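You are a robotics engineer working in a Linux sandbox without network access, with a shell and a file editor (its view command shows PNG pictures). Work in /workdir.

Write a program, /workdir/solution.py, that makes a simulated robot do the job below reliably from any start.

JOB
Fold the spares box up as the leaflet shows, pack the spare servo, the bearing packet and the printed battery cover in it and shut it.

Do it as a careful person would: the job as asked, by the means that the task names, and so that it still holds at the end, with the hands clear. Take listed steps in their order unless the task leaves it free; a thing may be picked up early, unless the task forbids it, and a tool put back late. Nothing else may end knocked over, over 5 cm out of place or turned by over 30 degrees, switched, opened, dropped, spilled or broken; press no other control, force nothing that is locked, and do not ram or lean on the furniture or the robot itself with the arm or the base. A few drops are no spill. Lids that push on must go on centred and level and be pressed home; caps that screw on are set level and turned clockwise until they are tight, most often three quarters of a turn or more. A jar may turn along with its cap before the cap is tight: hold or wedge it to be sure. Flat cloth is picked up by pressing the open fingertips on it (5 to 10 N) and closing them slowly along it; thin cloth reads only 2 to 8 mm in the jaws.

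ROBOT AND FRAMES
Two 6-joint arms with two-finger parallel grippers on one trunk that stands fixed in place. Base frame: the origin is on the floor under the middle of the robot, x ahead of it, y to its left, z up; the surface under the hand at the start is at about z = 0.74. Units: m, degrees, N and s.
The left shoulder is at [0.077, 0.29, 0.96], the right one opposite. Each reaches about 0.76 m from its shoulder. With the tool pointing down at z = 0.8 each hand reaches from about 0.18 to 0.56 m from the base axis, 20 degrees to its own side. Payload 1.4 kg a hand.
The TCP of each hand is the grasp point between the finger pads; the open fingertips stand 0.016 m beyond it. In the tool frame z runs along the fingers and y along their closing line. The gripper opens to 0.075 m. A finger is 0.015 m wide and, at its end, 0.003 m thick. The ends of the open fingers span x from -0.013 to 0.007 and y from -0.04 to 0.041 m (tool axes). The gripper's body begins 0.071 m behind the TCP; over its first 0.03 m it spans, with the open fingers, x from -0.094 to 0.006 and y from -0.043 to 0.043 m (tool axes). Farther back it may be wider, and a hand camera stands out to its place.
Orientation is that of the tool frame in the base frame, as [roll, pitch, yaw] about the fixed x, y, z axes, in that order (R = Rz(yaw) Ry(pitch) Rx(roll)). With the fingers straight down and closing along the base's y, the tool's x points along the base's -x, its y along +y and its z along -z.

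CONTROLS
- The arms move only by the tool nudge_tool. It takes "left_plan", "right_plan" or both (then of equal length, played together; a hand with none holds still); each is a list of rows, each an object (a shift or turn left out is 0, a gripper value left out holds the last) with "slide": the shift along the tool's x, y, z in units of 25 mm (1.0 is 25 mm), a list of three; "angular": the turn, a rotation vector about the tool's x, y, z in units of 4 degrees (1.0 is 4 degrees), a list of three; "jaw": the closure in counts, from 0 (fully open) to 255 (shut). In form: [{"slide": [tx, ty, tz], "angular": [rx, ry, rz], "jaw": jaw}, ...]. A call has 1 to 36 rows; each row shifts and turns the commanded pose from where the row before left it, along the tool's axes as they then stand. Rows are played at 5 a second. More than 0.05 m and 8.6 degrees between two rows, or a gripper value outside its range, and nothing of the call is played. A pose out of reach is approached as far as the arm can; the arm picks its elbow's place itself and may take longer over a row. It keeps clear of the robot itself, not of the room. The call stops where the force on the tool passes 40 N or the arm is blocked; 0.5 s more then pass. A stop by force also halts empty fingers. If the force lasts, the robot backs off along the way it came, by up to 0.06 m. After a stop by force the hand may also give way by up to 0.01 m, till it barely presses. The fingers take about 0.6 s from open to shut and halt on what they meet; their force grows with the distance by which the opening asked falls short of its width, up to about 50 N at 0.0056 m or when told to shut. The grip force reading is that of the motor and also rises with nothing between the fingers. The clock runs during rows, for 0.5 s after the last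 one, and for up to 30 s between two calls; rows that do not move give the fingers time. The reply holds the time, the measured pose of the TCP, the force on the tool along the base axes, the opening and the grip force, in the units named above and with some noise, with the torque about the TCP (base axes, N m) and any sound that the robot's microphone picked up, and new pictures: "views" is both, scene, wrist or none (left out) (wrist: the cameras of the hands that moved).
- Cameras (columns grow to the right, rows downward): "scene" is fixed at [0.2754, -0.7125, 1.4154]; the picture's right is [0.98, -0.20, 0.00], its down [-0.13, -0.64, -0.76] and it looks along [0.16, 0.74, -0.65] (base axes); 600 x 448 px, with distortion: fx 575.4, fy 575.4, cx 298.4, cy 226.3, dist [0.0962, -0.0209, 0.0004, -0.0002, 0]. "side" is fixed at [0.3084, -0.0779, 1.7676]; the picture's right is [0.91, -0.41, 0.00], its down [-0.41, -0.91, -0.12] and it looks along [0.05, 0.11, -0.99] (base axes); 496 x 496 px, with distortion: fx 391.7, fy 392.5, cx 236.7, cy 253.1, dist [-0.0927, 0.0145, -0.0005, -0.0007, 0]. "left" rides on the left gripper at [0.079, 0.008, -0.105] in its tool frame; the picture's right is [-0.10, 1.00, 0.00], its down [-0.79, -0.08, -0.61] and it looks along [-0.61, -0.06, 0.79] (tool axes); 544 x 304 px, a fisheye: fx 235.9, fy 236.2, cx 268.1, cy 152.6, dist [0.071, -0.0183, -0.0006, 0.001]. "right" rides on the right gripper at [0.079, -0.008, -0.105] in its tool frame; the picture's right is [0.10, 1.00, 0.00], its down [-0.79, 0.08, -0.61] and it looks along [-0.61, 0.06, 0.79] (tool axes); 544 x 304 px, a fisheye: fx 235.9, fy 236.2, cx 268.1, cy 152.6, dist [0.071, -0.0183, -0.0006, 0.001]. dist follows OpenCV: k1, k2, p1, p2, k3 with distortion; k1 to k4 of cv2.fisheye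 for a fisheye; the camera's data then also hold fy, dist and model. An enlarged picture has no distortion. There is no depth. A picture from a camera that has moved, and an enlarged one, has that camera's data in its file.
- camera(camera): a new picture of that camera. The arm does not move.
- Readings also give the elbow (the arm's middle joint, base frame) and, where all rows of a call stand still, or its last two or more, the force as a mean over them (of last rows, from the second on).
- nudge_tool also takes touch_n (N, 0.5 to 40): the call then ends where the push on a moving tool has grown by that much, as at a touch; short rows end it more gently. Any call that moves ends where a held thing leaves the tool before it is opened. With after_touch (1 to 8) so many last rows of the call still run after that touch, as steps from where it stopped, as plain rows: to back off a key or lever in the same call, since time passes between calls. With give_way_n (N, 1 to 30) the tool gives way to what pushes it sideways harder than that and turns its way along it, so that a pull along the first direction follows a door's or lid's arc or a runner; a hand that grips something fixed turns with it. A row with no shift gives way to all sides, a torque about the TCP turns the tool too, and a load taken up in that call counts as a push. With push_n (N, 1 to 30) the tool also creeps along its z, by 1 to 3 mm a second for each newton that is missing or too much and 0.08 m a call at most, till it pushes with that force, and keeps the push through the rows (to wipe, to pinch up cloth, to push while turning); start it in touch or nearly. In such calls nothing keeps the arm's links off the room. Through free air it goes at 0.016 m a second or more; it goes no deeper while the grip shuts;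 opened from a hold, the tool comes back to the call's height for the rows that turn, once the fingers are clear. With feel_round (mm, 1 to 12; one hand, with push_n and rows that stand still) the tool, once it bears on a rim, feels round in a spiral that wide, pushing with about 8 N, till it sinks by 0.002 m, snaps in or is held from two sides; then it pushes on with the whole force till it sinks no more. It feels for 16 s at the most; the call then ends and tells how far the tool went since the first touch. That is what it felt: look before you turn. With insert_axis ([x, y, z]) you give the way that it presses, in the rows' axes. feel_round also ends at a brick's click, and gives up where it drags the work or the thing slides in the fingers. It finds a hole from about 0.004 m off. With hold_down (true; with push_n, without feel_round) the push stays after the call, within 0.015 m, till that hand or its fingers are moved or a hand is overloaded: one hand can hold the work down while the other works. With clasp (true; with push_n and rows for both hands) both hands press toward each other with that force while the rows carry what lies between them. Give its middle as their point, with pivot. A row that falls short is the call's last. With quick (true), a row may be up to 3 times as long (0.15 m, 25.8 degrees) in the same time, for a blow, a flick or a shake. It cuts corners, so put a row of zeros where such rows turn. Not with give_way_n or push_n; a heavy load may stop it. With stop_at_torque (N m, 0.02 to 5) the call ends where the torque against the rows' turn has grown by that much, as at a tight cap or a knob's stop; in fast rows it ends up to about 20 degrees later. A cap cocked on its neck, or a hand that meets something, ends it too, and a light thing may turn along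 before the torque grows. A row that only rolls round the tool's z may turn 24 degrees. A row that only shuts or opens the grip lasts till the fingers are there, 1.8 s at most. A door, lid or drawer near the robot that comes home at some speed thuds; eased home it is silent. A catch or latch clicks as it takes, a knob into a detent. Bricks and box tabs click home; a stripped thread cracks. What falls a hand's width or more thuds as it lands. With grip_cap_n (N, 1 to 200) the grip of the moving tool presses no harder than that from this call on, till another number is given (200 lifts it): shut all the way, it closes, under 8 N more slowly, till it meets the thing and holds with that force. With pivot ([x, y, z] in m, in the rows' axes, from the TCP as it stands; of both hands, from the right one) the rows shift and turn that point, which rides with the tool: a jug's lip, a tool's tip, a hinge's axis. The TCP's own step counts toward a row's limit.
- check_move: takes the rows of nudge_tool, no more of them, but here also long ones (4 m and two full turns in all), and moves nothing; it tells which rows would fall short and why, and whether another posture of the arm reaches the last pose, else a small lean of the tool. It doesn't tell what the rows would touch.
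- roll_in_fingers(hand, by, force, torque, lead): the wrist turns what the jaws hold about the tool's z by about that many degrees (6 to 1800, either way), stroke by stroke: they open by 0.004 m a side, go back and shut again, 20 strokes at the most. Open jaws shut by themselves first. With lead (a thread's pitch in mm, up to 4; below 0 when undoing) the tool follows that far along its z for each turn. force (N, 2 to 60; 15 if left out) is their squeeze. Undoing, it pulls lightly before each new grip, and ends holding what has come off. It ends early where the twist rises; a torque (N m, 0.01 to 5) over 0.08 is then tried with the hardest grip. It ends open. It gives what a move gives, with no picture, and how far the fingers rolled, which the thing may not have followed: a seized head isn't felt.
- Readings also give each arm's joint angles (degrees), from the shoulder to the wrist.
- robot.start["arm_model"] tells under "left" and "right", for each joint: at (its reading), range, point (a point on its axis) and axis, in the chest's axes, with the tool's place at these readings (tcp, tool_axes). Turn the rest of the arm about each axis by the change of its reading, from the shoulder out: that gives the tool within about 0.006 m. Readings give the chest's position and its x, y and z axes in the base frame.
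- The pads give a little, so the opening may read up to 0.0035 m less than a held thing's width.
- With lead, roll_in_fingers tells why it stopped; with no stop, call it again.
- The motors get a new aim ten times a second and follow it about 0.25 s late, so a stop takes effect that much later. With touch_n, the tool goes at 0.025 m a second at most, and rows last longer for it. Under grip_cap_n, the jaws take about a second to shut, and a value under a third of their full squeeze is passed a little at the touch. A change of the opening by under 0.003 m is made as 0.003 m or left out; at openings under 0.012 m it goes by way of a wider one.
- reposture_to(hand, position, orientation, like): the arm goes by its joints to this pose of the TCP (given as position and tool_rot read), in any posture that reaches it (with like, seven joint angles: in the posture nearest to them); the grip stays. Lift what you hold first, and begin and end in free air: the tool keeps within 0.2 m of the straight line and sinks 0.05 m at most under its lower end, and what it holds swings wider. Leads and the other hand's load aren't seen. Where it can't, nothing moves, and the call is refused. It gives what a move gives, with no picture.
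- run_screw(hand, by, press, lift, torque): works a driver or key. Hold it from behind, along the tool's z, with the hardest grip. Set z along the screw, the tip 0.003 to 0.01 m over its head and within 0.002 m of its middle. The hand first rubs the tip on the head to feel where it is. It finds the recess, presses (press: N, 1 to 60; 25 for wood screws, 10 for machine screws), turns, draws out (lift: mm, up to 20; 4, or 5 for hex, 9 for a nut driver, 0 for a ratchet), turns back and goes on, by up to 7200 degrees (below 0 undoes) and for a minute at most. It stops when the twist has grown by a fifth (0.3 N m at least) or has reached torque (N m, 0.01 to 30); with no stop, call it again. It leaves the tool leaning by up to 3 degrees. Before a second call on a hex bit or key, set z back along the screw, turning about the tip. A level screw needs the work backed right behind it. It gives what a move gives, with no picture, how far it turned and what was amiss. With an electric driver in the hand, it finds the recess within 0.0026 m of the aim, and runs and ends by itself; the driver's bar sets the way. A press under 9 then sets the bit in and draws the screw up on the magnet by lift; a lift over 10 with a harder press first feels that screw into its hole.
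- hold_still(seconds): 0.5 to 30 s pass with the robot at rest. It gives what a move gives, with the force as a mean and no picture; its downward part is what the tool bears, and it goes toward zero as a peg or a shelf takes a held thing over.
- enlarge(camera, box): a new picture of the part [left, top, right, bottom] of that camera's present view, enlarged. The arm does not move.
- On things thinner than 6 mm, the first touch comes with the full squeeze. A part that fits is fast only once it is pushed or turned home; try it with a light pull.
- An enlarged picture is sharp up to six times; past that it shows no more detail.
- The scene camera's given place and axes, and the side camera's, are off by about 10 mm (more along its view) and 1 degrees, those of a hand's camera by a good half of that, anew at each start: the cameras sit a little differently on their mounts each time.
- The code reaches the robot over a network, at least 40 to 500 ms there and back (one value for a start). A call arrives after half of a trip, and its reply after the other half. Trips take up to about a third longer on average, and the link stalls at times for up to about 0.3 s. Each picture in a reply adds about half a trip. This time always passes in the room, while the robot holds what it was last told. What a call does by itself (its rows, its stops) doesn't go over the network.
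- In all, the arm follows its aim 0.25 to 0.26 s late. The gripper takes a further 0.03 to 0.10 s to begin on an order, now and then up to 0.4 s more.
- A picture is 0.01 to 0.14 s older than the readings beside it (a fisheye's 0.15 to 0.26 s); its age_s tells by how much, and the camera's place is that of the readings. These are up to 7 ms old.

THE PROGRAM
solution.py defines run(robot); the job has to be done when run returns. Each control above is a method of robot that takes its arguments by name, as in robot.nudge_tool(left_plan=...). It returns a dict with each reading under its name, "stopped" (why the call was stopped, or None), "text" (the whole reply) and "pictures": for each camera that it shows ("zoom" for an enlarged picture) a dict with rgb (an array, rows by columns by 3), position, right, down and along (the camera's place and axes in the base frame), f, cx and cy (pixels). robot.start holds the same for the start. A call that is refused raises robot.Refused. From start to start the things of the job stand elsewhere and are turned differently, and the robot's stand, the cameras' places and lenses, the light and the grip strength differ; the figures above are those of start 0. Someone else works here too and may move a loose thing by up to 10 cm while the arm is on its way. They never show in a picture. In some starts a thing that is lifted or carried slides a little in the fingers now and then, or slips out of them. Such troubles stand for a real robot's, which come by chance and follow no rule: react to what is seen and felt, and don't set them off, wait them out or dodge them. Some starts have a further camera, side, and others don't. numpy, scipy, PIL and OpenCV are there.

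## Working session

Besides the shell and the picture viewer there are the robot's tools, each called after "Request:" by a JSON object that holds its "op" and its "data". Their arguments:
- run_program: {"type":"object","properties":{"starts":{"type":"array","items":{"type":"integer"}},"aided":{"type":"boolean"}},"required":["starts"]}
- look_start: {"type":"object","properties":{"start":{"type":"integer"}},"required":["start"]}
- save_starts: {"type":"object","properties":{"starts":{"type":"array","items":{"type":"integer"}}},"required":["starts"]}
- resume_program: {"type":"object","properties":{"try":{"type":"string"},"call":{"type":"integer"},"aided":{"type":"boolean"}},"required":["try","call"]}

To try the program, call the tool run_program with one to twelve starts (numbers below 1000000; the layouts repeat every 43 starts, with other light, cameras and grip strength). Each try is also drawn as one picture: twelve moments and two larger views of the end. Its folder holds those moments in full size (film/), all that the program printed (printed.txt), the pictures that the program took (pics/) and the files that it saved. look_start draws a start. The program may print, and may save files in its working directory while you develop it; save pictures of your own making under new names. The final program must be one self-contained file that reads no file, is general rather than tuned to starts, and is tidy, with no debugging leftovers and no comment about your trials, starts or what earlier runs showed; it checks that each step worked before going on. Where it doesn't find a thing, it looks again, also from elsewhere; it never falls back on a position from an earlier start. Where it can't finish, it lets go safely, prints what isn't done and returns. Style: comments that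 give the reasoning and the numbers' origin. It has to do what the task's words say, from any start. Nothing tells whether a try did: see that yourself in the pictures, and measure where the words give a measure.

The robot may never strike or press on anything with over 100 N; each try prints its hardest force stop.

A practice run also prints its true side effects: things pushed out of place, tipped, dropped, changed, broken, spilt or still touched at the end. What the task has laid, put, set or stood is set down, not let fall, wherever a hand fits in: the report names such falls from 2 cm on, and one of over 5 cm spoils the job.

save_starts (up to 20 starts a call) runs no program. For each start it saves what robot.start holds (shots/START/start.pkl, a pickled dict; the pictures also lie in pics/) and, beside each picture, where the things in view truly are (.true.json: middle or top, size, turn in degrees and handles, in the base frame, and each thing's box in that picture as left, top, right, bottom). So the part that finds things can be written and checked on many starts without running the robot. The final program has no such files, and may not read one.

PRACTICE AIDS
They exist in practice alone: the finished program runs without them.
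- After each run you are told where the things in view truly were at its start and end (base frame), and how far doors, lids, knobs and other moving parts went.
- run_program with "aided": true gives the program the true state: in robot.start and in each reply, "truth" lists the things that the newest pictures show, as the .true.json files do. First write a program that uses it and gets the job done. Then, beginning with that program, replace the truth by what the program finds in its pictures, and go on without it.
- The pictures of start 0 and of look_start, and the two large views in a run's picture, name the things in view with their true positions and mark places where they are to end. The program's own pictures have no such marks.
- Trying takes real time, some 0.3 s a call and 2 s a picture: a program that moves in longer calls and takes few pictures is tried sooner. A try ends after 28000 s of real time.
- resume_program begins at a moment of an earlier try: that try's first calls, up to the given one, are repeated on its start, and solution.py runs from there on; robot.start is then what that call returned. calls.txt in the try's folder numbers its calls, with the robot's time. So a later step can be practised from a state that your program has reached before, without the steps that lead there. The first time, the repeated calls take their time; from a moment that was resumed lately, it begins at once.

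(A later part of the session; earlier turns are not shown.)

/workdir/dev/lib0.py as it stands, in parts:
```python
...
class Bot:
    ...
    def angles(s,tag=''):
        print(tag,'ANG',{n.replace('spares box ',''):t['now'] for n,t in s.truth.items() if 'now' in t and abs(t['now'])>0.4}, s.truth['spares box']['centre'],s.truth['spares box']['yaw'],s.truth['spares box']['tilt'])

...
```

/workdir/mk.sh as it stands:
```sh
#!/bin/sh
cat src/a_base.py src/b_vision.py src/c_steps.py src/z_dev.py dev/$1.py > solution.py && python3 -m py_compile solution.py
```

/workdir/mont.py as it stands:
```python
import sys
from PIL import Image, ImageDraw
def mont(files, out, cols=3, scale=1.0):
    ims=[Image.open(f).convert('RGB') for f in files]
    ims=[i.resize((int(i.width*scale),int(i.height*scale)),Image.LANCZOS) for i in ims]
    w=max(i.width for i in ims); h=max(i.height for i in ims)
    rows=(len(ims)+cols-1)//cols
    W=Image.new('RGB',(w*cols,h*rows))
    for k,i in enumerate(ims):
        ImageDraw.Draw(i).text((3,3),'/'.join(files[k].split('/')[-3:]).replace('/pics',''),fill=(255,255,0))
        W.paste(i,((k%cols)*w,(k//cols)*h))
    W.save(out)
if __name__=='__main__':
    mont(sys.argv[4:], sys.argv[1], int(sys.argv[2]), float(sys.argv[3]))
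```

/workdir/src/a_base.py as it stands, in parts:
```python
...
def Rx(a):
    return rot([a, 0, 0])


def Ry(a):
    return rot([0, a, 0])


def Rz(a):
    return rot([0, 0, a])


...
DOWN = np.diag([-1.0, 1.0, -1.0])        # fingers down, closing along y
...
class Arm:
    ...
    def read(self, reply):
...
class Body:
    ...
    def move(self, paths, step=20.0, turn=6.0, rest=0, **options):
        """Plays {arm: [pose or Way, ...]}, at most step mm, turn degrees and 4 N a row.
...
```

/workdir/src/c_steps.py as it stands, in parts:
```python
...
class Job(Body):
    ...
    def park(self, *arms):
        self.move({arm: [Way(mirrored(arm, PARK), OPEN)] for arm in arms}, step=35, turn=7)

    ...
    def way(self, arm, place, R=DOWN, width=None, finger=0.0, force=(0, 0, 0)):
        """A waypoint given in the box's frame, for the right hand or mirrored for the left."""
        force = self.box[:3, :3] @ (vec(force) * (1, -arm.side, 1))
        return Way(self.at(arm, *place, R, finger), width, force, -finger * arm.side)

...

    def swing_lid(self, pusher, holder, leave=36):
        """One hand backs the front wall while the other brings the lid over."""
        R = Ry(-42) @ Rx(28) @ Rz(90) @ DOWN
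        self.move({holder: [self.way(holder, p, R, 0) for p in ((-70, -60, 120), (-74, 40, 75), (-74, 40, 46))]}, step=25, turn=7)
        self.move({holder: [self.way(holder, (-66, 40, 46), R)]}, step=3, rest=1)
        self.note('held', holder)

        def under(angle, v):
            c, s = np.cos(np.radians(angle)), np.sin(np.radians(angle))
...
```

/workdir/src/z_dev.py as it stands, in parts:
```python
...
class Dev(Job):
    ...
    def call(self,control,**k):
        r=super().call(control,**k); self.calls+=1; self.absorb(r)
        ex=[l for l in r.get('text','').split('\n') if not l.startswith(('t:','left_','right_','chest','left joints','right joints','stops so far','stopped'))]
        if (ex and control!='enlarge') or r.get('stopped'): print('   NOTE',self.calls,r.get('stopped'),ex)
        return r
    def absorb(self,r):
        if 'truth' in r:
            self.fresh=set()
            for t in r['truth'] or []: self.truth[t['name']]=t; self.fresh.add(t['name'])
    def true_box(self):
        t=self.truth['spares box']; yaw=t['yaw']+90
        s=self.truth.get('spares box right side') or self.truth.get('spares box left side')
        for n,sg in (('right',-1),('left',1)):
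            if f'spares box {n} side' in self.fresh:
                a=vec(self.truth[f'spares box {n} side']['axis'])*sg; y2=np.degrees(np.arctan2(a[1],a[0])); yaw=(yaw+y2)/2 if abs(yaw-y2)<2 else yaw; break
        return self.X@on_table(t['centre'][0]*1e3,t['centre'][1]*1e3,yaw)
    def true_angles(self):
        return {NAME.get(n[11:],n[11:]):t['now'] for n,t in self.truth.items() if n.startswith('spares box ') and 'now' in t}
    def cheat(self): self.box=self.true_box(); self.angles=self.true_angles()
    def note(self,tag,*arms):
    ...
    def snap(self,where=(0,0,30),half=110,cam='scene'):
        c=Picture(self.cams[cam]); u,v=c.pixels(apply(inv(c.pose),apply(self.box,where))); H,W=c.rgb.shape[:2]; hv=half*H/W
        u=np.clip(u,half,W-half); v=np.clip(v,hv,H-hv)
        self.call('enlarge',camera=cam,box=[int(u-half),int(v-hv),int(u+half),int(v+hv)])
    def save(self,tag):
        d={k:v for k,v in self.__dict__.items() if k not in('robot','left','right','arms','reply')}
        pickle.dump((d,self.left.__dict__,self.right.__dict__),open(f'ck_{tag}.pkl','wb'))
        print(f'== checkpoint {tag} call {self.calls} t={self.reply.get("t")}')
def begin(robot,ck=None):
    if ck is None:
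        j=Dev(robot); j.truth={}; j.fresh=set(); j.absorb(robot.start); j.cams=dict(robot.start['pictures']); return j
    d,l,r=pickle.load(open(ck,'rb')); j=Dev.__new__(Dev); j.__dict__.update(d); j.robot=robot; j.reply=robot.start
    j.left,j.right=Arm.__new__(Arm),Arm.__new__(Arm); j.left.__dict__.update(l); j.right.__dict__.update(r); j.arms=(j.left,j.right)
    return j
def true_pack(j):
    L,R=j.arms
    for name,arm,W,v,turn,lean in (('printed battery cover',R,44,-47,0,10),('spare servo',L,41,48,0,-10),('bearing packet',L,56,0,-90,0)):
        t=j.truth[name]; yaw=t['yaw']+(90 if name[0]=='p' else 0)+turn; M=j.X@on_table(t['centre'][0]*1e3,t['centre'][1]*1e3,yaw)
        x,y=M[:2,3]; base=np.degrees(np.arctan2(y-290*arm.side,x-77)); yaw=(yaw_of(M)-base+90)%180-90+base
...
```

```bash
cd /workdir && ./lg 200 | grep -v " back L\| hold"; d=$(ls -d runs/* | tail -1); python3 mont.py /tmp/a.png 3 0.8 $(ls $d/pics/*.png | tail -3)
```

```text
# runs/050_start6
165 wall Lw=1 Rw?=1 | dbox[ 3 0 0] z1 t0 | L[-3.4 84 22.5] lag[ 0 1 1 0 0 0] w1 g52 F[ 1 1 -1]
166 carried bk=-1 Lw=1 Rw?=1 | dbox[3.5 0.4 0.3] | L[-3.5 84 23 ] lag[ 0 1 1 0 0 0] w1 g52 F[ 2 -2 0]
169 under bk=-2 Lw?=1 Rw=1 | dbox[-0.5 0.4 0.3] z8 t7 | R[276.6 -36.1 37.6] lag[ 2 -2 1 0 0 0] w74 g0 F[-2 -1 1]
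172 let go bk=2 Lw=1 lid=2 Rw=1 | dbox[2.5 0.4 0.1] z1 t1 | R[273.9 -34.6 37.6] lag[ 2 -2 1 0 0 0] w74 g0 F[-3 0 0]
175 on finger Lw=1 lid=4 fl=21 | dbox[ 2.5 -0.6 0.3] | R[275 -34.9 36.8] lag[ 1 -2 2 0 0 0] w75 g0 F[-2 0 0]
176 flap 50 Lw=1 fl=57 | dbox[ 2.5 -0.6 0.3] | R[268.2 -35.4 42.7] lag[ 2 -1 6 0 0 0] w75 g1 F[ 4 0 -4]
177 flap 90 Lw=1 fl=128 | dbox[2.5 0.4 0.1] | R[236.5 -39 33.4] lag[11 -5 5 0 -1 -1] w42 g0 F[ 3 0 -3]
178 flap 130 Lw=1 fl=162 | dbox[2.5 0.4 0.1] | R[198.5 -50.5 16.9] lag[16 0 12 0 -3 0] w0 g23 F[ 4 0 -1]
179 flap 174 Lw=1 fl=172 | dbox[1.5 0.4 0.1] | R[193.4 -49.1 4.7] lag[ 6 -1 2 0 -1 0] w0 g22 F[ 1 -1 12]
180 flap Lw=1 fl=97 | dbox[2.5 0.4 0.1] | R[ 233.2 -111.3 104.5] lag[ 4 1 6 0 -1 0] w0 g23 F[ 1 0 -1]
== checkpoint flap call 182 t=None
191 r 19 Lw=1 fl=97 | dbox[0 0 0] | R[176 -54.5 49.2] lag[ 6 -35 -5 -6 0 -2] w75 g0 F[ 6 1 -2]
196 r 20 Lw=1 fl=97 Rw=1 | dbox[0 0 0] | R[174.2 -55 48.7] lag[ 8 -34 -5 -6 0 -2] w75 g0 F[ 6 1 -1]
201 r 7 Lw=1 fl=97 Rw=29 | dbox[-1 0 0] | R[179.5 -84.4 38.5] lag[ 4 -5 5 -1 0 0] w75 g0 F[ 4 -4 0]
202 most Lw=1 fl=97 Rw=172 | dbox[-1 0 0] | R[176.3 -36.2 7.3] lag[ 7 0 -2 0 -1 0] w21 g0 F[-4 -2 9]
203 folded Lw=1 fl=97 Rw=93 | dbox[-1 0 0] | R[179.5 -94.5 92.4] lag[ 3 0 3 0 -1 0] w75 g0 F[-2 0 -1]
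214 r 8 Lw=30 fl=97 Rw=93 | dbox[0 0 0] | L[181.7 83.7 39.1] lag[ 0 5 5 1 0 0] w75 g0 F[4 5 0]
215 most Lw=172 fl=97 Rw=93 | dbox[0 0 0] | L[178.7 33.8 8.7] lag[ 3 2 -4 1 -1 0] w20 g0 F[-2 2 8]
216 folded Lw=91 fl=97 Rw=93 | dbox[0 0 0] | L[181.8 96.1 92.8] lag[ 0 -2 3 0 0 0] w75 g0 F[ 1 -2 -2]
220 wings Lw?=91 fl?=97 Rw?=93 | dbox[0 0 0]
== checkpoint wings call 220 t=None
224 wall Lw=91 fl?=97 Rw?=93 | dbox[ 2 0 0.3] | L[-2.1 85 23.2] lag[ 1 0 1 0 0 0] w1 g52 F[-2 3 -1]
226 carried Lw=91 fl?=97 Rw?=93 | dbox[ 0.5 -1.2 -0.4] | L[ 0.7 87.4 93.9] lag[-2 0 1 0 0 0] w36 g0 F[ 2 -2 -2]
229 wall Lw=91 fl?=97 Rw?=93 | dbox[-1 2 -0.6] z1 t1 | L[19.1 86.6 27 ] lag[ 1 -2 3 0 0 0] w1 g52 F[ 0 -1 1]
230 tipped bk=86 Lw=91 fl=97 Rw?=93 | dbox[-35 -0.6 1.7] z64 t86 | L[24.3 84.1 44.1] lag[-8 2 0 1 2 0] w1 g52 F[-2 2 4]
232 creased bk=31 Lw=91 fl?=97 Rw?=93 | dbox[ 0.5 2.5 -0.4] | L[ 19.3 84.2 111.7] lag[0 -1 -2 0 0 0] w36 g0 F[ 0 0 -2]
234 back bk?=31 Lw?=91 fl?=97 Rw?=93 | dbox[ 0.5 2.5 -0.4]
== checkpoint open call 234 t=None
238 grip bk=31 Lw?=91 fl?=97 Rw=93 | dbox[0 0 0] | R[ 60.1 -176 -0.5] lag[ 6 0 5 0 -1 0] w44 g10 F[-1 0 2]
239 lift bk=31 Lw?=91 fl=97 Rw=93 | dbox[0 0 0] | R[ 60.8 -175.3 76.9] lag[ 5 -1 3 0 -1 0] w44 g9 F[ 0 0 -2]
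242 down bk=31 Lw=91 fl?=97 Rw=93 | dbox[0 0 0] | R[ -0.6 -46 8.4] lag[ 4 0 2 0 0 0] w44 g9 F[0 1 2]
243 open bk=31 Lw=91 fl?=97 Rw=93 | dbox[0 0 0] | R[ -1.8 -47 6.5] lag[ 5 1 3 0 -1 0] w51 g0 F[-2 0 1]
 placed [ 1.8 -45 11 1 ] 180.0 0
249 grip bk?=31 Lw?=91 fl?=97 Rw?=93 | dbox[0 0 0] | L[-57.1 235.2 1.1] lag[ 3 0 4 0 0 0] w40 g15 F[0 0 1]
250 lift bk?=31 Lw=91 fl?=97 Rw?=93 | dbox[0 0 0] | L[-52.3 234.8 80.4] lag[-1 0 0 0 0 0] w40 g14 F[ 2 0 -3]
253 down bk=31 Lw=91 fl?=97 Rw?=93 | dbox[0 0 0] | L[ 2.4 48.5 8.2] lag[ 1 -1 2 0 0 0] w40 g14 F[0 0 1]
254 open bk=31 Lw=91 fl?=97 Rw?=93 | dbox[0 0 0] | L[ 2.1 48.8 6.8] lag[ 1 -2 3 0 0 0] w48 g0 F[-2 0 2]
 placed [ 3.2 47 12 1 ] 91.0 0
260 grip bk=31 Lw=91 fl?=97 Rw?=93 | dbox[0 0 0] | L[119.6 213.9 -1 ] lag[ 3 0 6 0 0 0] w56 g12 F[0 1 0]
261 lift bk=31 Lw=91 fl=97 Rw?=93 | dbox[0 0 0] | L[121.7 214 75.4] lag[ 1 0 5 0 0 0] w56 g11 F[ 1 0 -1]
264 down bk=31 Lw=91 fl?=97 Rw?=93 | dbox[0 0 0] | L[ 1.8 -0.4 3.9] lag[ 1 0 2 0 0 0] w56 g12 F[0 1 0]
265 open bk=31 Lw=91 fl?=97 Rw?=93 | dbox[0 0 0] | L[1.2 0.2 2.9] lag[ 2 0 3 0 0 0] w63 g0 F[-2 3 2]
 placed [ 1 0 11 1] 90.0 0
268 packed bk?=31 Lw?=91 fl?=97 Rw?=93 | dbox[0 0 0]
== checkpoint packed call 268 t=None
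```

View /tmp/a.png

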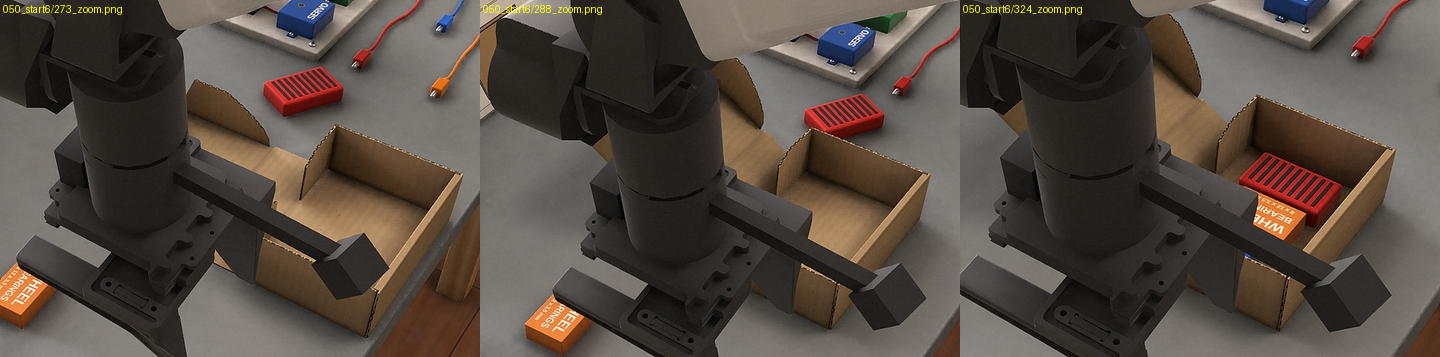

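```bash
cd /workdir && head -12 runs/045_start6/log.txt | sed -e "s/  */ /g" | cut -c1-230; python3 - <<'E'
s=open('src/c_steps.py').read()
a=s.index("    def swing_lid(")
new='''    def shut_lid(self, pusher, holder):
        """One hand brings the lid over; the other backs the front wall, then guides the flap in."""

        def brace(u, z, v=40):
            return self.way(holder, (u, v, z), Ry(-42) @ Rx(28) @ Rz(90) @ DOWN, 0)

        def under(angle, v):
            c, s = np.cos(np.radians(angle)), np.sin(np.radians(angle))
            radius = np.interp(angle, (17, 90), (160, 150))
            return self.way(pusher, (62 + radius * c, v, radius * s), Rz(np.interp(angle, (17, 60), (0, 15))) @ Rx(60) @ DOWN, 0)

        def behind(rise, press=0):
            c, s = np.cos(np.radians(rise)), np.sin(np.radians(rise))
            off, radius = 2.5 + 4.5 * s, np.interp(rise, (45, 80), (86, 100))
            R = Rz(15) @ Rx(np.interp(rise, (0, 40), (40, 60))) @ DOWN
            return self.way(pusher, (62 - radius * c + off * s, -40, 54.8 + radius * s + off * c), R,
                            force=(-np.interp(rise, (30, 50), (0, 1)), 0, -press - np.interp(rise, (0, 60, 90), (2, 1.5, 0))))

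        self.move({holder: [brace(-70, 120, -60), brace(-74, 75), brace(-74, 46)]}, step=25, turn=7)
        self.move({holder: [brace(-66, 46)]}, step=3, rest=1)
        self.note('held', holder)
        self.move({pusher: [under(40, -150), under(17, -110)]}, step=25, turn=7)
        self.move({pusher: [under(17, -66)]}, step=8)
        self.move({pusher: [under(a, np.interp(a, (30, 65), (-66, -40))) for a in np.linspace(25, 75, 6)]}, step=8)
        self.note('chain', pusher, holder)
        for a in (80, 65, 50, 33):
            self.move({pusher: [behind(a + 7), behind(a)]}, step=6)
            self.note(f'rise {a}', pusher, holder)
        self.snap((-20, 0, 60), 90)
        self.box = self.true_box()
        self.move({holder: [brace(-74, 46), brace(-72, 88), brace(-50, 88)]}, step=6, rest=1)
        self.note('on flap', pusher, holder)
        for a, z in ((28, 78), (22, 67), (14, 62)):
            self.move({pusher: [behind(a)], holder: [brace(-50, z)]}, step=4, rest=1)
            self.note(f'rise {a}', pusher, holder)
        self.snap((-20, 0, 60), 90)
        self.move({holder: [brace(-76, 66), brace(-76, 120, -110)]}, step=20)
        for a, f in ((7, 0), (0, 2), (0, 8)):
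            self.move({pusher: [behind(a, f)]}, step=4, rest=2)
            self.note(f'rise {a}', pusher)
        self.snap((-20, 0, 60), 90)
        for a in (3, 8, 15, 30):
            self.move({pusher: [behind(a, -2)]}, step=4, rest=2)
            self.note(f'lift {a}', pusher)
'''
open('src/c_steps.py','w').write(s[:a]+new)
E
cat > dev/x15.py <<'E'
def experiment(robot):
    j=begin(robot,'/workdir/runs/050_start6/ck_packed.pkl'); L,R=j.arms; j.quiet='fr in top Lbe Lfe Ls Rbe Rfe Rs'.split()
    j.cheat(); j.shut_lid(R,L); j.park(L,R); j.call('hold_still',seconds=10); j.snap((0,0,30),90); j.note('end'); j.save('shut')
E
./mk.sh x15
```

```text
258 held bk=30 Lw?=94 Rw?=95 | dbox[0. 0. 0.] z0 t0 | L[-64.6 -40.7 43.4] lag[-1. 1. 3. 0. 0. -0.] w0 g0 F[-3. 1. 1.]
261 chain bk=75 Lw?=94 lid=5 Rw=95 | dbox[-3.8 14.1 5.9] z0 t0 | R[ 96.9 -65. 142. ] lag[ 2. 1. 5. 0. -1. 0.] w0 g30 F[ 8. 1. -0.] | L[-65.5 -48.7 43.6] lag[-2. 1. 2. 0. 0. -0.] w0 g0 F[-0. 0. 1.]
262 rise 80 bk=90 Lw=94 lid=14 Rw=95 | dbox[-3.8 14.1 5.9] z0 t0 | R[ 46.7 -59. 150.8] lag[ 3. -0. 4. 0. -1. 0.] w0 g29 F[ 5. -0. 0.] | L[-65.4 -48.5 43.7] lag[-2. 1. 2. 0. 0. -0.] w0 g0 F[-2. 2. 1.]
263 rise 65 bk=90 Lw=94 lid=29 Rw=95 | dbox[-3.8 14.1 5.9] z0 t0 | R[ 23.2 -56.7 138.9] lag[ 3. -0. 4. 0. -1. 0.] w0 g30 F[ 3. -0. -0.] | L[-65.5 -48.6 43.7] lag[-2. 1. 2. 0. 0. -0.] w0 g0 F[-2. 2. 1.]
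264 rise 50 bk=90 Lw=94 lid=45 Rw=95 | dbox[-3.8 14.1 5.9] z0 t0 | R[ 3.6 -54.2 121.5] lag[ 5. -1. 4. 0. -1. -0.] w0 g29 F[ 2. -0. 1.] | L[-65.5 -48.6 43.7] lag[-2. 1. 2. 0. 0. -0.] w0 g0 F[-2. 2. 0.]
265 rise 36 bk=90 Lw=94 lid=59 Rw=95 | dbox[-3.8 14.1 5.9] z0 t0 | R[-11. -53.9 103.5] lag[ 5. 1. 6. 1. -1. -0.] w0 g29 F[ 5. 1. -1.] | L[-65.4 -48.7 43.7] lag[-2. 1. 2. 0. 0. -0.] w0 g0 F[-1. 1. 1.]
267 lifted bk=90 Lw=94 lid=59 Rw=95 | dbox[-3.8 14.1 5.9] z0 t0 | R[-11.2 -54. 103.3] lag[ 5. 1. 6. 1. -1. -0.] w0 g29 F[ 4. -0. -0.] | L[-74.2 -43.8 39.4] lag[-1. -3. 7. -0. -0. 0.] w0 g0 F[ 1. -0. -1.]
268 let bk=90 Lw=94 lid=59 Rw=95 | dbox[-2.8 16. 4. ] z0 t0 | R[-10.8 -56.2 103.4] lag[ 5. 1. 6. 1. -1. -0.] w0 g30 F[ 3. -1. -0.]
269 rise 20 bk=90 Lw=94 lid=74 Rw=95 | dbox[-2.8 16. 4. ] z0 t0 | R[-25. -55.6 82.4] lag[ 7. 1. 6. 1. -1. 0.] w0 g30 F[ 3. 0. -0.]
270 rise 2 bk=90 Lw=94 lid=89 Rw=95 | dbox[-2.8 16. 4. ] z0 t0 | R[-32.8 -56. 57.1] lag[ 8. 2. 3. 0. -2. 0.] w0 g30 F[ 1. -2. 2.]
== checkpoint down call 270 t=675.5
272 on flap bk=90 Lw=94 lid=88 fl=6 Rw=95 | dbox[0. 0. 0.] z0 t0 | L[-86.2 41.3 60.4] lag[-0. -1. 1. 0. 0. -0.] w0 g0 F[-1. 1. 3.]
```

Request:
{"op": "resume_program", "data": {"try": "050_start6", "call": 268, "aided": true}}

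```text
start 6: the program ran to its end; ended at 740 s after 27 calls; force stops 0; side effects: none; picture: runs/051_start6/film.png
truly, at the start (base frame, m): spares box middle [0.373, 0.037, 0.741], turned -91.0 degrees; spare servo middle [0.334, 0.242, 0.75], turned -49.0 degrees; spares box inside top [0.374, 0.037, 0.742], turned -91.0 degrees; bearing packet middle [0.511, 0.222, 0.749], turned 95.0 degrees; printed battery cover middle [0.392, -0.167, 0.749], turned 151.0 degrees; spares box right front ear middle [0.281, -0.074, 0.741], turned to -0.0 degrees (shut 90.0, open 0.0); spares box left side middle [0.375, 0.15, 0.741], turned to -0.0 degrees (shut 90.0, open 0.0); spares box left front ear middle [0.286, 0.152, 0.741], turned to -0.0 degrees (shut 90.0, open 0.0); spares box right side middle [0.37, -0.076, 0.741], turned to -0.0 degrees (shut 90.0, open 0.0); spares box front wall middle [0.284, 0.039, 0.741], turned to -0.0 degrees (shut 90.0, open 0.0); spares box wall top middle [0.254, 0.04, 0.741], turned to -0.0 degrees (shut 90.0, open 0.0); spares box inner wall middle [0.225, 0.04, 0.741], turned to -0.0 degrees (shut 90.0, open 0.0); spares box left back ear middle [0.464, 0.148, 0.741], turned to 0.0 degrees (shut 90.0, open 0.0); white tray middle [0.465, 0.405, 0.758], turned -90.0 degrees; spares box right back ear middle [0.459, -0.077, 0.741], turned to 0.0 degrees (shut 90.0, open 0.0); orange plug middle [0.345, -0.262, 0.746], turned -90.0 degrees
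truly, at the end (base frame, m): spares box middle [0.372, 0.004, 0.741], turned -90.0 degrees; spare servo middle [0.384, 0.049, 0.752], turned 1.0 degrees; spares box inside top [0.374, 0.004, 0.742], turned -90.0 degrees; bearing packet middle [0.383, 0.003, 0.751], turned 1.0 degrees; printed battery cover middle [0.381, -0.042, 0.751], turned 90.0 degrees; orange plug middle [0.345, -0.262, 0.746], turned -90.0 degrees; yellow plug middle [0.3, -0.382, 0.746], turned -90.0 degrees; red plug middle [0.435, -0.262, 0.746], turned -90.0 degrees; blue plug middle [0.39, -0.382, 0.746], turned -90.0 degrees; spares box right side middle [0.373, -0.082, 0.768], turned to 89.2 degrees (shut 90.0, open 0.0); spares box left side middle [0.372, 0.09, 0.768], turned to 91.2 degrees (shut 90.0, open 0.0); spares box left front ear middle [0.312, 0.06, 0.767], turned to 89.6 degrees (shut 90.0, open 0.0); white tray middle [0.465, 0.405, 0.758], turned -90.0 degrees; spares box left back ear middle [0.433, 0.061, 0.767], turned to 88.3 degrees (shut 90.0, open 0.0); spares box right back ear middle [0.434, -0.053, 0.768], turned to 86.6 degrees (shut 90.0, open 0.0); spares box wall top middle [0.312, 0.004, 0.795], turned to 89.7 degrees (shut 90.0, open 0.0)
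truly, parts that move: spares box right front ear turns from 90 (shut) to 0 (open) degrees: -0 at the start, -0 to -0 on the way, -0 at the end; spares box left side turns from 90 (shut) to 0 (open) degrees: -0 at the start, -0 to 91.4 on the way, 91.2 at the end; spares box left front ear turns from 90 (shut) to 0 (open) degrees: -0 at the start, -0 to 89.6 on the way, 89.6 at the end; spares box right side turns from 90 (shut) to 0 (open) degrees: -0 at the start, -0 to 89.3 on the way, 89.2 at the end; spares box front wall turns from 90 (shut) to 0 (open) degrees: -0 at the start, -0 to 89.5 on the way, 89.5 at the end; spares box wall top turns from 90 (shut) to 0 (open) degrees: -0 at the start, -0 to 89.9 on the way, 89.7 at the end; spares box inner wall turns from 90 (shut) to 0 (open) degrees: -0 at the start, -0 to -0 on the way, -0 at the end; spares box left back ear turns from 90 (shut) to 0 (open) degrees: 0 at the start, 0 to 91 on the way, 88.3 at the end
```

```bash
cd /workdir && ./lg 230; d=$(ls -d runs/* | tail -1); python3 mont.py /tmp/a.png 2 0.9 $(ls $d/pics/*.png | tail -4)
```

```text
# runs/051_start6
270 held bk=17 Lw?=91 fl?=97 Rbe=87 Rw?=93 | dbox[-3 -1 2.9] | L[-65.1 -38.1 44.9] lag[0 2 1 0 0 0] w0 g0 F[-3 2 1]
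273 chain bk=17 Lw?=91 lid=-1 fl=97 Rbe=87 Rw=93 | dbox[-2 -1 3.7] | R[ 97.5 -44.9 143.1] lag[ 3 -1 4 0 -2 0] w0 g0 F[8 0 2] | L[-65.6 -37.6 45.3] lag[-1 3 1 0 0 0] w0 g0 F[-2 2 1]
274 rise 80 bk=17 Lw?=91 lid=-1 fl=97 Rbe=87 Rw=93 | dbox[-2 -1 3.7] | R[ 43.8 -40.9 149.7] lag[ 7 -1 5 0 -2 0] w0 g0 F[ 3 -1 0] | L[-65.5 -37.7 45.4] lag[-1 3 1 0 0 0] w0 g0 F[-1 1 1]
275 rise 65 bk=17 Lw?=91 lid=-1 fl=97 Rbe=87 Rw=93 | dbox[-2 -1 3.7] | R[ 19.2 -40.9 136.3] lag[ 8 0 6 0 -2 0] w0 g0 F[ 4 0 -1] | L[-65.5 -37.8 45.4] lag[-1 3 1 0 0 0] w0 g0 F[-2 1 0]
276 rise 50 bk=17 Lw=91 lid=-1 fl?=97 Rbe=87 Rw=93 | dbox[-2 -1 3.7] | R[ 1.4 -38.3 118 ] lag[ 8 -1 8 1 -2 0] w0 g0 F[ 4 0 0] | L[-65.4 -37.8 45.4] lag[-1 3 1 0 0 0] w0 g0 F[-2 2 1]
277 rise 33 bk=17 Lw=91 lid=-1 fl?=97 Rbe=87 Rw=93 | dbox[-2 -1 3.7] | R[-12.5 -40 95.9] lag[ 4 2 10 1 0 0] w0 g0 F[ 1 1 -1] | L[-65.3 -37.9 45.4] lag[-1 3 1 0 0 0] w0 g0 F[-1 1 1]
279 on flap bk=17 Lw=91 lid=-1 fl?=97 Rbe=87 Rw=93 | dbox[0 0 0] | R[-12.5 -39.8 96.2] lag[ 4 1 10 1 0 0] w0 g0 F[ 2 0 -1] | L[-49.2 -38 86.1] lag[-1 -2 2 0 0 0] w0 g0 F[-1 2 0]
280 rise 28 bk=17 Lw=91 lid=-1 fl?=97 Rbe=87 Rw=93 | dbox[0 0 0] | R[-15 -42.1 90 ] lag[ 3 2 9 1 0 0] w0 g0 F[-2 -1 1] | L[-49.3 -38.4 75.9] lag[-1 -2 2 0 0 0] w0 g0 F[0 -1 1]
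281 rise 22 bk=17 Lw?=91 lid=-1 fl?=97 Rbe=87 Rw=93 | dbox[0 0 0] | R[-20 -41.9 80.7] lag[ 4 2 10 1 0 0] w0 g0 F[ 3 -1 -1] | L[-49.3 -38.4 64.3] lag[-1 -2 3 0 0 0] w0 g0 F[0 0 1]
282 rise 14 bk=17 Lw?=91 lid=-1 fl?=97 Rbe=87 Rw=93 | dbox[0 0 0] | R[-23.5 -41.9 70.2] lag[ 3 2 9 1 0 0] w0 g0 F[ 3 0 0] | L[-49.8 -38.6 58.8] lag[0 -1 3 0 0 0] w0 g0 F[0 0 0]
285 rise 7 bk=17 Lw?=91 lid=-1 fl?=97 Rbe=87 Rw=93 | dbox[-15 -1.8 -3.7] | R[-10.1 -42.7 59.7] lag[ 5 3 9 1 0 0] w0 g0 F[ 2 0 -1]
286 rise 0 bk=17 Lw?=91 lid=-1 fl?=97 Rbe=87 Rw=93 | dbox[-15 -1.8 -3.7] | R[ -9 -45.5 45.6] lag[ 3 6 12 2 1 0] w0 g0 F[1 0 0]
287 rise 0 bk=17 Lw?=91 lid=-1 fl?=97 Rbe=87 Rw=93 | dbox[-15 -1.8 -3.7] | R[ -8.3 -56.2 30.3] lag[ 2 17 27 6 2 0] w0 g0 F[0 0 3]
289 lift 3 bk=17 Lw?=91 lid=-1 fl?=97 Rbe=87 Rw=93 | dbox[-15 -1.8 -3.7] | R[-13.8 -41.5 55 ] lag[ 8 2 7 0 -1 0] w0 g0 F[0 0 -1]
290 lift 8 bk=17 Lw=91 lid=-1 fl?=97 Rbe=87 Rw=93 | dbox[-15 -1.8 -3.7] | R[ -8.7 -39.2 67.1] lag[ 4 0 3 0 0 0] w0 g0 F[0 1 -2]
291 lift 15 bk=17 Lw=91 lid=-1 fl?=97 Rbe=87 Rw=93 | dbox[-15 -1.8 -3.7] | R[ -3.5 -37.3 82.5] lag[ 1 -2 -2 0 0 0] w0 g0 F[ 0 0 0]
292 lift 30 bk=17 Lw=91 lid=-1 fl?=97 Rbe=87 Rw=93 | dbox[-15 -1.8 -3.7] | R[ 4.2 -37.7 100.5] lag[ 3 -1 1 0 0 0] w0 g0 F[-3 -1 0]
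295 end bk?=17 Lw?=91 lid?=-1 fl?=97 Rbe=87 Rw?=93 | dbox[-15 -1.8 -3.7]
== checkpoint shut call 295 t=None
```

View /tmp/a.png

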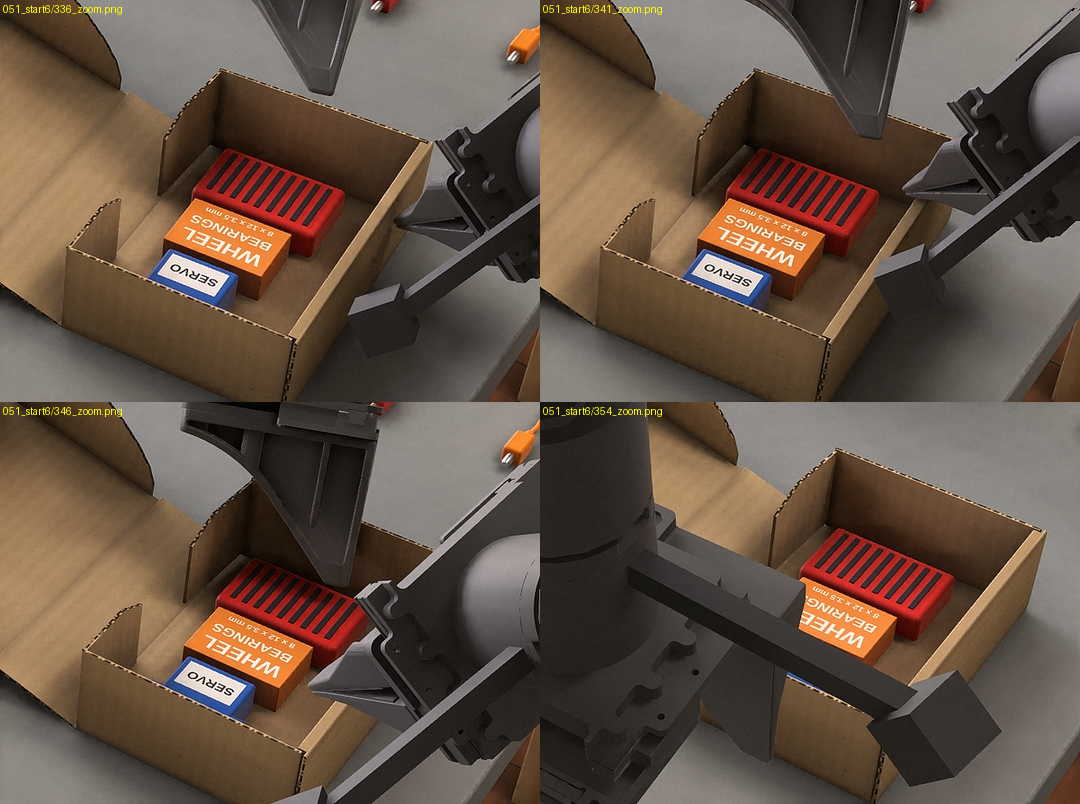

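```bash
cd /workdir && python3 - <<'E'
s=open('src/z_dev.py').read()
s=s.replace("j.arms=(j.left,j.right)\n    return j","j.arms=(j.left,j.right)\n    j.absorb(robot.start)\n    for c in ('left','right','side','scene'):\n        if c in j.cams: j.call('camera',camera=c)\n    j.calls=d['calls']+len(j.cams); j.note('resumed')\n    return j")
open('src/z_dev.py','w').write(s)
s=open('src/c_steps.py').read()
s=s.replace("""        self.move({pusher: [under(40, -150), under(17, -110)]}, step=25, turn=7)
        self.move({pusher: [under(17, -66)]}, step=8)
        self.move({pusher: [under(a, np.interp(a, (30, 65), (-66, -40))) for a in np.linspace(25, 75, 6)]}, step=8)
        self.note('chain', pusher, holder)
        for a in (80, 65, 50, 33):""","""        first = max(self.angles['back'] - 13, 5)
        self.move({pusher: [under(40, -150), under(first, -115)]}, step=25, turn=7)
        self.move({pusher: [under(first, -66)]}, step=8)
        self.move({pusher: [under(a, np.interp(a, (30, 65), (-66, -40))) for a in np.linspace(first + 8, 75, 7)]}, step=8)
        self.note('chain', pusher, holder)
        if self.true_angles()['back'] < 55: return
        for a in (80, 65, 50, 36):""")
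open('src/c_steps.py','w').write(s)
E
./mk.sh x15
```

```text
(no output)
```

Request:
{"op": "resume_program", "data": {"try": "050_start6", "call": 268, "aided": true}}

```text
start 6: the program ran to its end; ended at 708 s after 12 calls; force stops 0; side effects: none; picture: runs/052_start6/film.png
truly, at the start (base frame, m): spares box middle [0.373, 0.037, 0.741], turned -91.0 degrees; spare servo middle [0.334, 0.242, 0.75], turned -49.0 degrees; spares box inside top [0.374, 0.037, 0.742], turned -91.0 degrees; bearing packet middle [0.511, 0.222, 0.749], turned 95.0 degrees; printed battery cover middle [0.392, -0.167, 0.749], turned 151.0 degrees; spares box right front ear middle [0.281, -0.074, 0.741], turned to -0.0 degrees (shut 90.0, open 0.0); spares box left side middle [0.375, 0.15, 0.741], turned to -0.0 degrees (shut 90.0, open 0.0); spares box left front ear middle [0.286, 0.152, 0.741], turned to -0.0 degrees (shut 90.0, open 0.0); spares box right side middle [0.37, -0.076, 0.741], turned to -0.0 degrees (shut 90.0, open 0.0); spares box front wall middle [0.284, 0.039, 0.741], turned to -0.0 degrees (shut 90.0, open 0.0); spares box wall top middle [0.254, 0.04, 0.741], turned to -0.0 degrees (shut 90.0, open 0.0); spares box inner wall middle [0.225, 0.04, 0.741], turned to -0.0 degrees (shut 90.0, open 0.0); spares box left back ear middle [0.464, 0.148, 0.741], turned to 0.0 degrees (shut 90.0, open 0.0); white tray middle [0.465, 0.405, 0.758], turned -90.0 degrees; spares box right back ear middle [0.459, -0.077, 0.741], turned to 0.0 degrees (shut 90.0, open 0.0); orange plug middle [0.345, -0.262, 0.746], turned -90.0 degrees
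truly, at the end (base frame, m): spares box middle [0.384, 0.014, 0.741], turned -88.0 degrees; spare servo middle [0.393, 0.059, 0.752], turned 3.0 degrees; spares box inside top [0.385, 0.014, 0.742], turned -88.0 degrees; bearing packet middle [0.394, 0.013, 0.751], turned 2.0 degrees; printed battery cover middle [0.394, -0.033, 0.751], turned 93.0 degrees; orange plug middle [0.345, -0.262, 0.746], turned -90.0 degrees; yellow plug middle [0.3, -0.382, 0.746], turned -90.0 degrees; red plug middle [0.435, -0.262, 0.746], turned -90.0 degrees; blue plug middle [0.39, -0.382, 0.746], turned -90.0 degrees; spares box left side middle [0.381, 0.099, 0.768], turned to 91.2 degrees (shut 90.0, open 0.0); spares box left front ear middle [0.322, 0.068, 0.767], turned to 89.6 degrees (shut 90.0, open 0.0); spares box right side middle [0.387, -0.072, 0.768], turned to 89.2 degrees (shut 90.0, open 0.0); white tray middle [0.465, 0.405, 0.758], turned -90.0 degrees; spares box left back ear middle [0.442, 0.073, 0.767], turned to 88.3 degrees (shut 90.0, open 0.0); spares box wall top middle [0.324, 0.012, 0.795], turned to 89.8 degrees (shut 90.0, open 0.0); spares box front wall middle [0.322, 0.012, 0.768], turned to 89.5 degrees (shut 90.0, open 0.0)
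truly, parts that move: spares box right front ear turns from 90 (shut) to 0 (open) degrees: -0 at the start, -0 to -0 on the way, -0 at the end; spares box left side turns from 90 (shut) to 0 (open) degrees: -0 at the start, -0 to 91.2 on the way, 91.2 at the end; spares box left front ear turns from 90 (shut) to 0 (open) degrees: -0 at the start, -0 to 89.6 on the way, 89.6 at the end; spares box right side turns from 90 (shut) to 0 (open) degrees: -0 at the start, -0 to 89.2 on the way, 89.2 at the end; spares box front wall turns from 90 (shut) to 0 (open) degrees: -0 at the start, -0 to 89.5 on the way, 89.5 at the end; spares box wall top turns from 90 (shut) to 0 (open) degrees: -0 at the start, -0 to 89.8 on the way, 89.8 at the end; spares box inner wall turns from 90 (shut) to 0 (open) degrees: -0 at the start, -0 to -0 on the way, -0 at the end; spares box left back ear turns from 90 (shut) to 0 (open) degrees: 0 at the start, 0 to 88.3 on the way, 88.3 at the end
```

```bash
cd /workdir && ./lg 230; d=$(ls -d runs/* | tail -1); python3 mont.py /tmp/a.png 2 0.9 $(ls $d/pics/*zoom.png | tail -4)
```

```text
# runs/052_start6
 NOTE 269 None ['taken']
 NOTE 270 None ['taken']
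 NOTE 271 None ['taken']
 NOTE 272 None ['taken']
272 resumed bk?=31 Lw?=91 fl?=97 Rbe=87 Rw?=93 | dbox[-9 2.1 -0.3]
274 held bk=17 Lw?=91 fl?=97 Rbe=87 Rw?=93 | dbox[0 0 0] | L[-65.1 -42.4 45.6] lag[-1 2 0 0 0 0] w0 g0 F[-3 2 1]
277 chain bk=17 Lw?=91 lid=-1 fl=97 Rbe=87 Rw=93 | dbox[1 2 2.9] | R[ 94.6 -47 142.4] lag[ 4 0 4 0 -2 0] w0 g30 F[ 8 1 0] | L[-67.7 -41.5 45.9] lag[-1 3 0 0 0 0] w0 g0 F[0 1 1]
280 end bk?=17 Lw?=91 lid?=-1 fl?=97 Rbe?=87 Rw?=93 | dbox[4.1 4.9 2.1]
== checkpoint shut call 280 t=None
```

View /tmp/a.png

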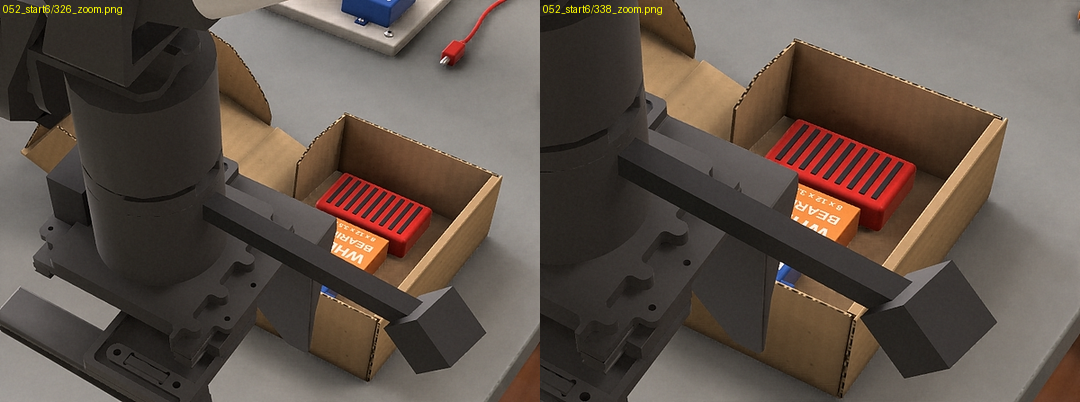

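```bash
cd /workdir && sed -i "s/        first = max(self.angles\['back'\] - 13, 5)/        self.cheat()\n        first = max(self.angles['back'] - 13, 5)/" src/c_steps.py && sed -i "s/if (ex and control!='enlarge')/if (ex and control not in('enlarge','camera'))/" src/z_dev.py && ./mk.sh x15
```

```text
(no output)
```

Request:
{"op": "resume_program", "data": {"try": "050_start6", "call": 268, "aided": true}}

```text
start 6: the program ran to its end; ended at 742 s after 31 calls; force stops 0; side effects: none; picture: runs/053_start6/film.png
truly, at the start (base frame, m): spares box middle [0.373, 0.037, 0.741], turned -91.0 degrees; spare servo middle [0.334, 0.242, 0.75], turned -49.0 degrees; spares box inside top [0.374, 0.037, 0.742], turned -91.0 degrees; bearing packet middle [0.511, 0.222, 0.749], turned 95.0 degrees; printed battery cover middle [0.392, -0.167, 0.749], turned 151.0 degrees; spares box right front ear middle [0.281, -0.074, 0.741], turned to -0.0 degrees (shut 90.0, open 0.0); spares box left side middle [0.375, 0.15, 0.741], turned to -0.0 degrees (shut 90.0, open 0.0); spares box left front ear middle [0.286, 0.152, 0.741], turned to -0.0 degrees (shut 90.0, open 0.0); spares box right side middle [0.37, -0.076, 0.741], turned to -0.0 degrees (shut 90.0, open 0.0); spares box front wall middle [0.284, 0.039, 0.741], turned to -0.0 degrees (shut 90.0, open 0.0); spares box wall top middle [0.254, 0.04, 0.741], turned to -0.0 degrees (shut 90.0, open 0.0); spares box inner wall middle [0.225, 0.04, 0.741], turned to -0.0 degrees (shut 90.0, open 0.0); spares box left back ear middle [0.464, 0.148, 0.741], turned to 0.0 degrees (shut 90.0, open 0.0); white tray middle [0.465, 0.405, 0.758], turned -90.0 degrees; spares box right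 back ear middle [0.459, -0.077, 0.741], turned to 0.0 degrees (shut 90.0, open 0.0); orange plug middle [0.345, -0.262, 0.746], turned -90.0 degrees
truly, at the end (base frame, m): spares box middle [0.361, 0.028, 0.741], turned -83.0 degrees; spare servo middle [0.366, 0.074, 0.752], turned 8.0 degrees; spares box inside top [0.363, 0.028, 0.742], turned -83.0 degrees; bearing packet middle [0.371, 0.029, 0.751], turned 8.0 degrees; printed battery cover middle [0.374, -0.017, 0.751], turned 97.0 degrees; orange plug middle [0.345, -0.262, 0.746], turned -90.0 degrees; spares box left lid wing middle [0.361, 0.111, 0.821], turned to 90.6 degrees (shut 90.0, open 0.0); yellow plug middle [0.3, -0.382, 0.746], turned -90.0 degrees; red plug middle [0.435, -0.262, 0.746], turned -90.0 degrees; blue plug middle [0.39, -0.382, 0.746], turned -90.0 degrees; spares box left side middle [0.351, 0.113, 0.768], turned to 91.1 degrees (shut 90.0, open 0.0); spares box right lid wing middle [0.381, -0.052, 0.821], turned to 92.6 degrees (shut 90.0, open 0.0); spares box left front ear middle [0.295, 0.076, 0.767], turned to 89.6 degrees (shut 90.0, open 0.0); spares box lid flap middle [0.331, 0.024, 0.854], turned to 97.1 degrees (shut 90.0, open 0.0); spares box left back ear middle [0.414, 0.091, 0.767], turned to 90.0 degrees (shut 90.0, open 0.0); white tray middle [0.465, 0.405, 0.758], turned -90.0 degrees
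truly, parts that move: spares box right front ear turns from 90 (shut) to 0 (open) degrees: -0 at the start, -0 to -0 on the way, -0 at the end; spares box left side turns from 90 (shut) to 0 (open) degrees: -0 at the start, -0 to 91.2 on the way, 91.1 at the end; spares box left front ear turns from 90 (shut) to 0 (open) degrees: -0 at the start, -0 to 89.6 on the way, 89.6 at the end; spares box right side turns from 90 (shut) to 0 (open) degrees: -0 at the start, -0 to 89.5 on the way, 89.5 at the end; spares box front wall turns from 90 (shut) to 0 (open) degrees: -0 at the start, -0 to 89.5 on the way, 89.5 at the end; spares box wall top turns from 90 (shut) to 0 (open) degrees: -0 at the start, -0 to 89.8 on the way, 89.8 at the end; spares box inner wall turns from 90 (shut) to 0 (open) degrees: -0 at the start, -0 to -0 on the way, -0 at the end; spares box left back ear turns from 90 (shut) to 0 (open) degrees: 0 at the start, 0 to 90 on the way, 90 at the end
```

```bash
cd /workdir && ./lg 230; d=$(ls -d runs/* | tail -1); python3 mont.py /tmp/a.png 2 0.9 $(ls $d/pics/*zoom.png | tail -4)
```

```text
# runs/053_start6
272 resumed bk?=31 Lw?=91 fl?=97 Rbe=87 Rw?=93 | dbox[-9 2.1 -0.3]
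274 held bk=17 Lw?=91 fl?=97 Rbe=87 Rw?=93 | dbox[0 0 0] | L[-65.6 -41.8 45.5] lag[0 2 1 0 0 0] w0 g0 F[-3 2 1]
277 chain bk=63 Lw?=91 lid=7 fl=97 Rw=93 | dbox[-2.7 20 10 ] z10 t9 | R[ 89.8 -77.4 137.1] lag[ 2 1 10 0 -1 0] w1 g0 F[ 8 1 -1] | L[-72 -50.8 45.6] lag[-1 2 0 0 0 0] w0 g0 F[0 2 1]
278 rise 80 bk=90 Lw?=91 lid=14 fl=97 Rw=93 | dbox[-7.7 20.1 8.8] | R[ 45.6 -67.3 150.2] lag[ 4 0 4 0 -1 0] w1 g0 F[ 2 0 0] | L[-66 -53.1 45.6] lag[-1 3 0 0 0 0] w0 g0 F[0 1 1]
279 rise 65 bk=90 Lw=91 lid=30 fl=97 Rw=93 | dbox[-7.7 20.1 8.8] | R[ 22.8 -64 139.1] lag[ 4 0 4 0 0 0] w1 g0 F[ 6 0 -1] | L[-66 -53.2 45.6] lag[-1 3 0 0 0 0] w0 g0 F[-2 1 1]
280 rise 50 bk=90 Lw=91 lid=46 fl=97 Rw=93 | dbox[-7.7 20.1 8.8] | R[ 2.6 -62.2 120.4] lag[ 6 1 6 0 -1 0] w1 g0 F[ 3 -1 1] | L[-65.9 -53.2 45.6] lag[-1 3 0 0 0 0] w0 g0 F[-2 1 0]
281 rise 36 bk=90 Lw=91 lid=59 fl=97 Rw=93 | dbox[-7.7 20.1 8.8] | R[ -9.2 -60.5 103 ] lag[ 3 1 7 1 -1 0] w1 g0 F[ 1 0 2] | L[-65.9 -53.3 45.6] lag[-1 3 0 0 0 0] w0 g0 F[-1 0 1]
283 on flap bk=90 Lw=91 lid=59 fl=104 Rw=93 | dbox[0 0 0] | R[ -9.4 -60.3 103 ] lag[ 3 1 7 1 0 0] w1 g0 F[ 2 0 0] | L[-50.5 -40 87.1] lag[ 0 0 1 0 0 0] w0 g0 F[-2 1 0]
284 rise 28 bk=90 Lw=91 lid=66 fl=108 Rw=93 | dbox[ 0 1 -0.5] | R[-13.1 -42.3 92.5] lag[1 1 7 1 0 0] w1 g0 F[-2 -1 1] | L[-50.6 -40.9 74.9] lag[ 1 0 3 0 0 0] w0 g0 F[0 -1 1]
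285 rise 22 bk=90 Lw=91 lid=74 fl=110 Rw=93 | dbox[ 0 1 -0.5] | R[-17.9 -41.7 82.7] lag[2 1 8 1 1 0] w1 g0 F[ 3 0 0] | L[-51.5 -39.1 63.8] lag[ 2 -2 3 0 0 0] w0 g0 F[0 0 1]
286 rise 14 bk=90 Lw=91 lid=79 fl=114 Rw=93 | dbox[ 0 1 -0.5] | R[-20.2 -41.4 73.8] lag[0 0 5 0 1 0] w1 g0 F[ 5 1 0] | L[-51.3 -39 59.3] lag[ 2 -2 3 0 -1 0] w0 g0 F[-1 0 2]
289 rise 7 bk=90 Lw=91 lid=86 fl=97 Rw=93 | dbox[-11 -0.9 -1.6] | R[-13.8 -41.6 62.4] lag[ 3 1 6 1 0 0] w1 g0 F[ 2 1 0]
290 rise 0 bk=90 Lw=91 lid=93 fl=97 Rw=93 | dbox[-11 -0.9 -1.6] | R[-14.6 -42.1 52.1] lag[3 1 5 1 0 0] w0 g0 F[ 3 -1 4]
291 rise 0 bk=90 Lw=91 lid=93 fl=97 Rw=93 | dbox[-11 -0.9 -1.6] | R[-14.5 -43.3 50.3] lag[ 2 3 7 1 0 0] w0 g0 F[ 2 -1 9]
293 lift 3 bk=90 Lw=91 lid=88 fl=97 Rw=93 | dbox[-11 -0.9 -1.6] | R[-17.4 -40.9 60.2] lag[ 6 1 2 0 -1 0] w1 g0 F[-1 0 0]
294 lift 8 bk=87 Lw=91 lid=84 fl=97 Rw=93 | dbox[-11 -0.9 -1.6] | R[-12.7 -39.8 70.7] lag[ 2 -1 -1 0 0 0] w1 g0 F[0 0 -1]
295 lift 15 bk=87 Lw=91 lid=76 fl=97 Rw=93 | dbox[-11 -0.9 -1.6] | R[ -8.9 -39.2 82.7] lag[ 1 -2 -2 0 0 0] w1 g0 F[-2 1 0]
296 lift 30 bk=85 Lw=91 lid=64 fl=97 Rw=93 | dbox[-11 -0.9 -1.6] | R[ -0.1 -39.5 101.2] lag[ 2 -1 1 0 0 0] w1 g0 F[-3 1 0]
299 end bk?=85 Lw=91 lid?=64 fl=97 Rw=93 | dbox[-11 -0.9 -1.9]
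== checkpoint shut call 299 t=None
```

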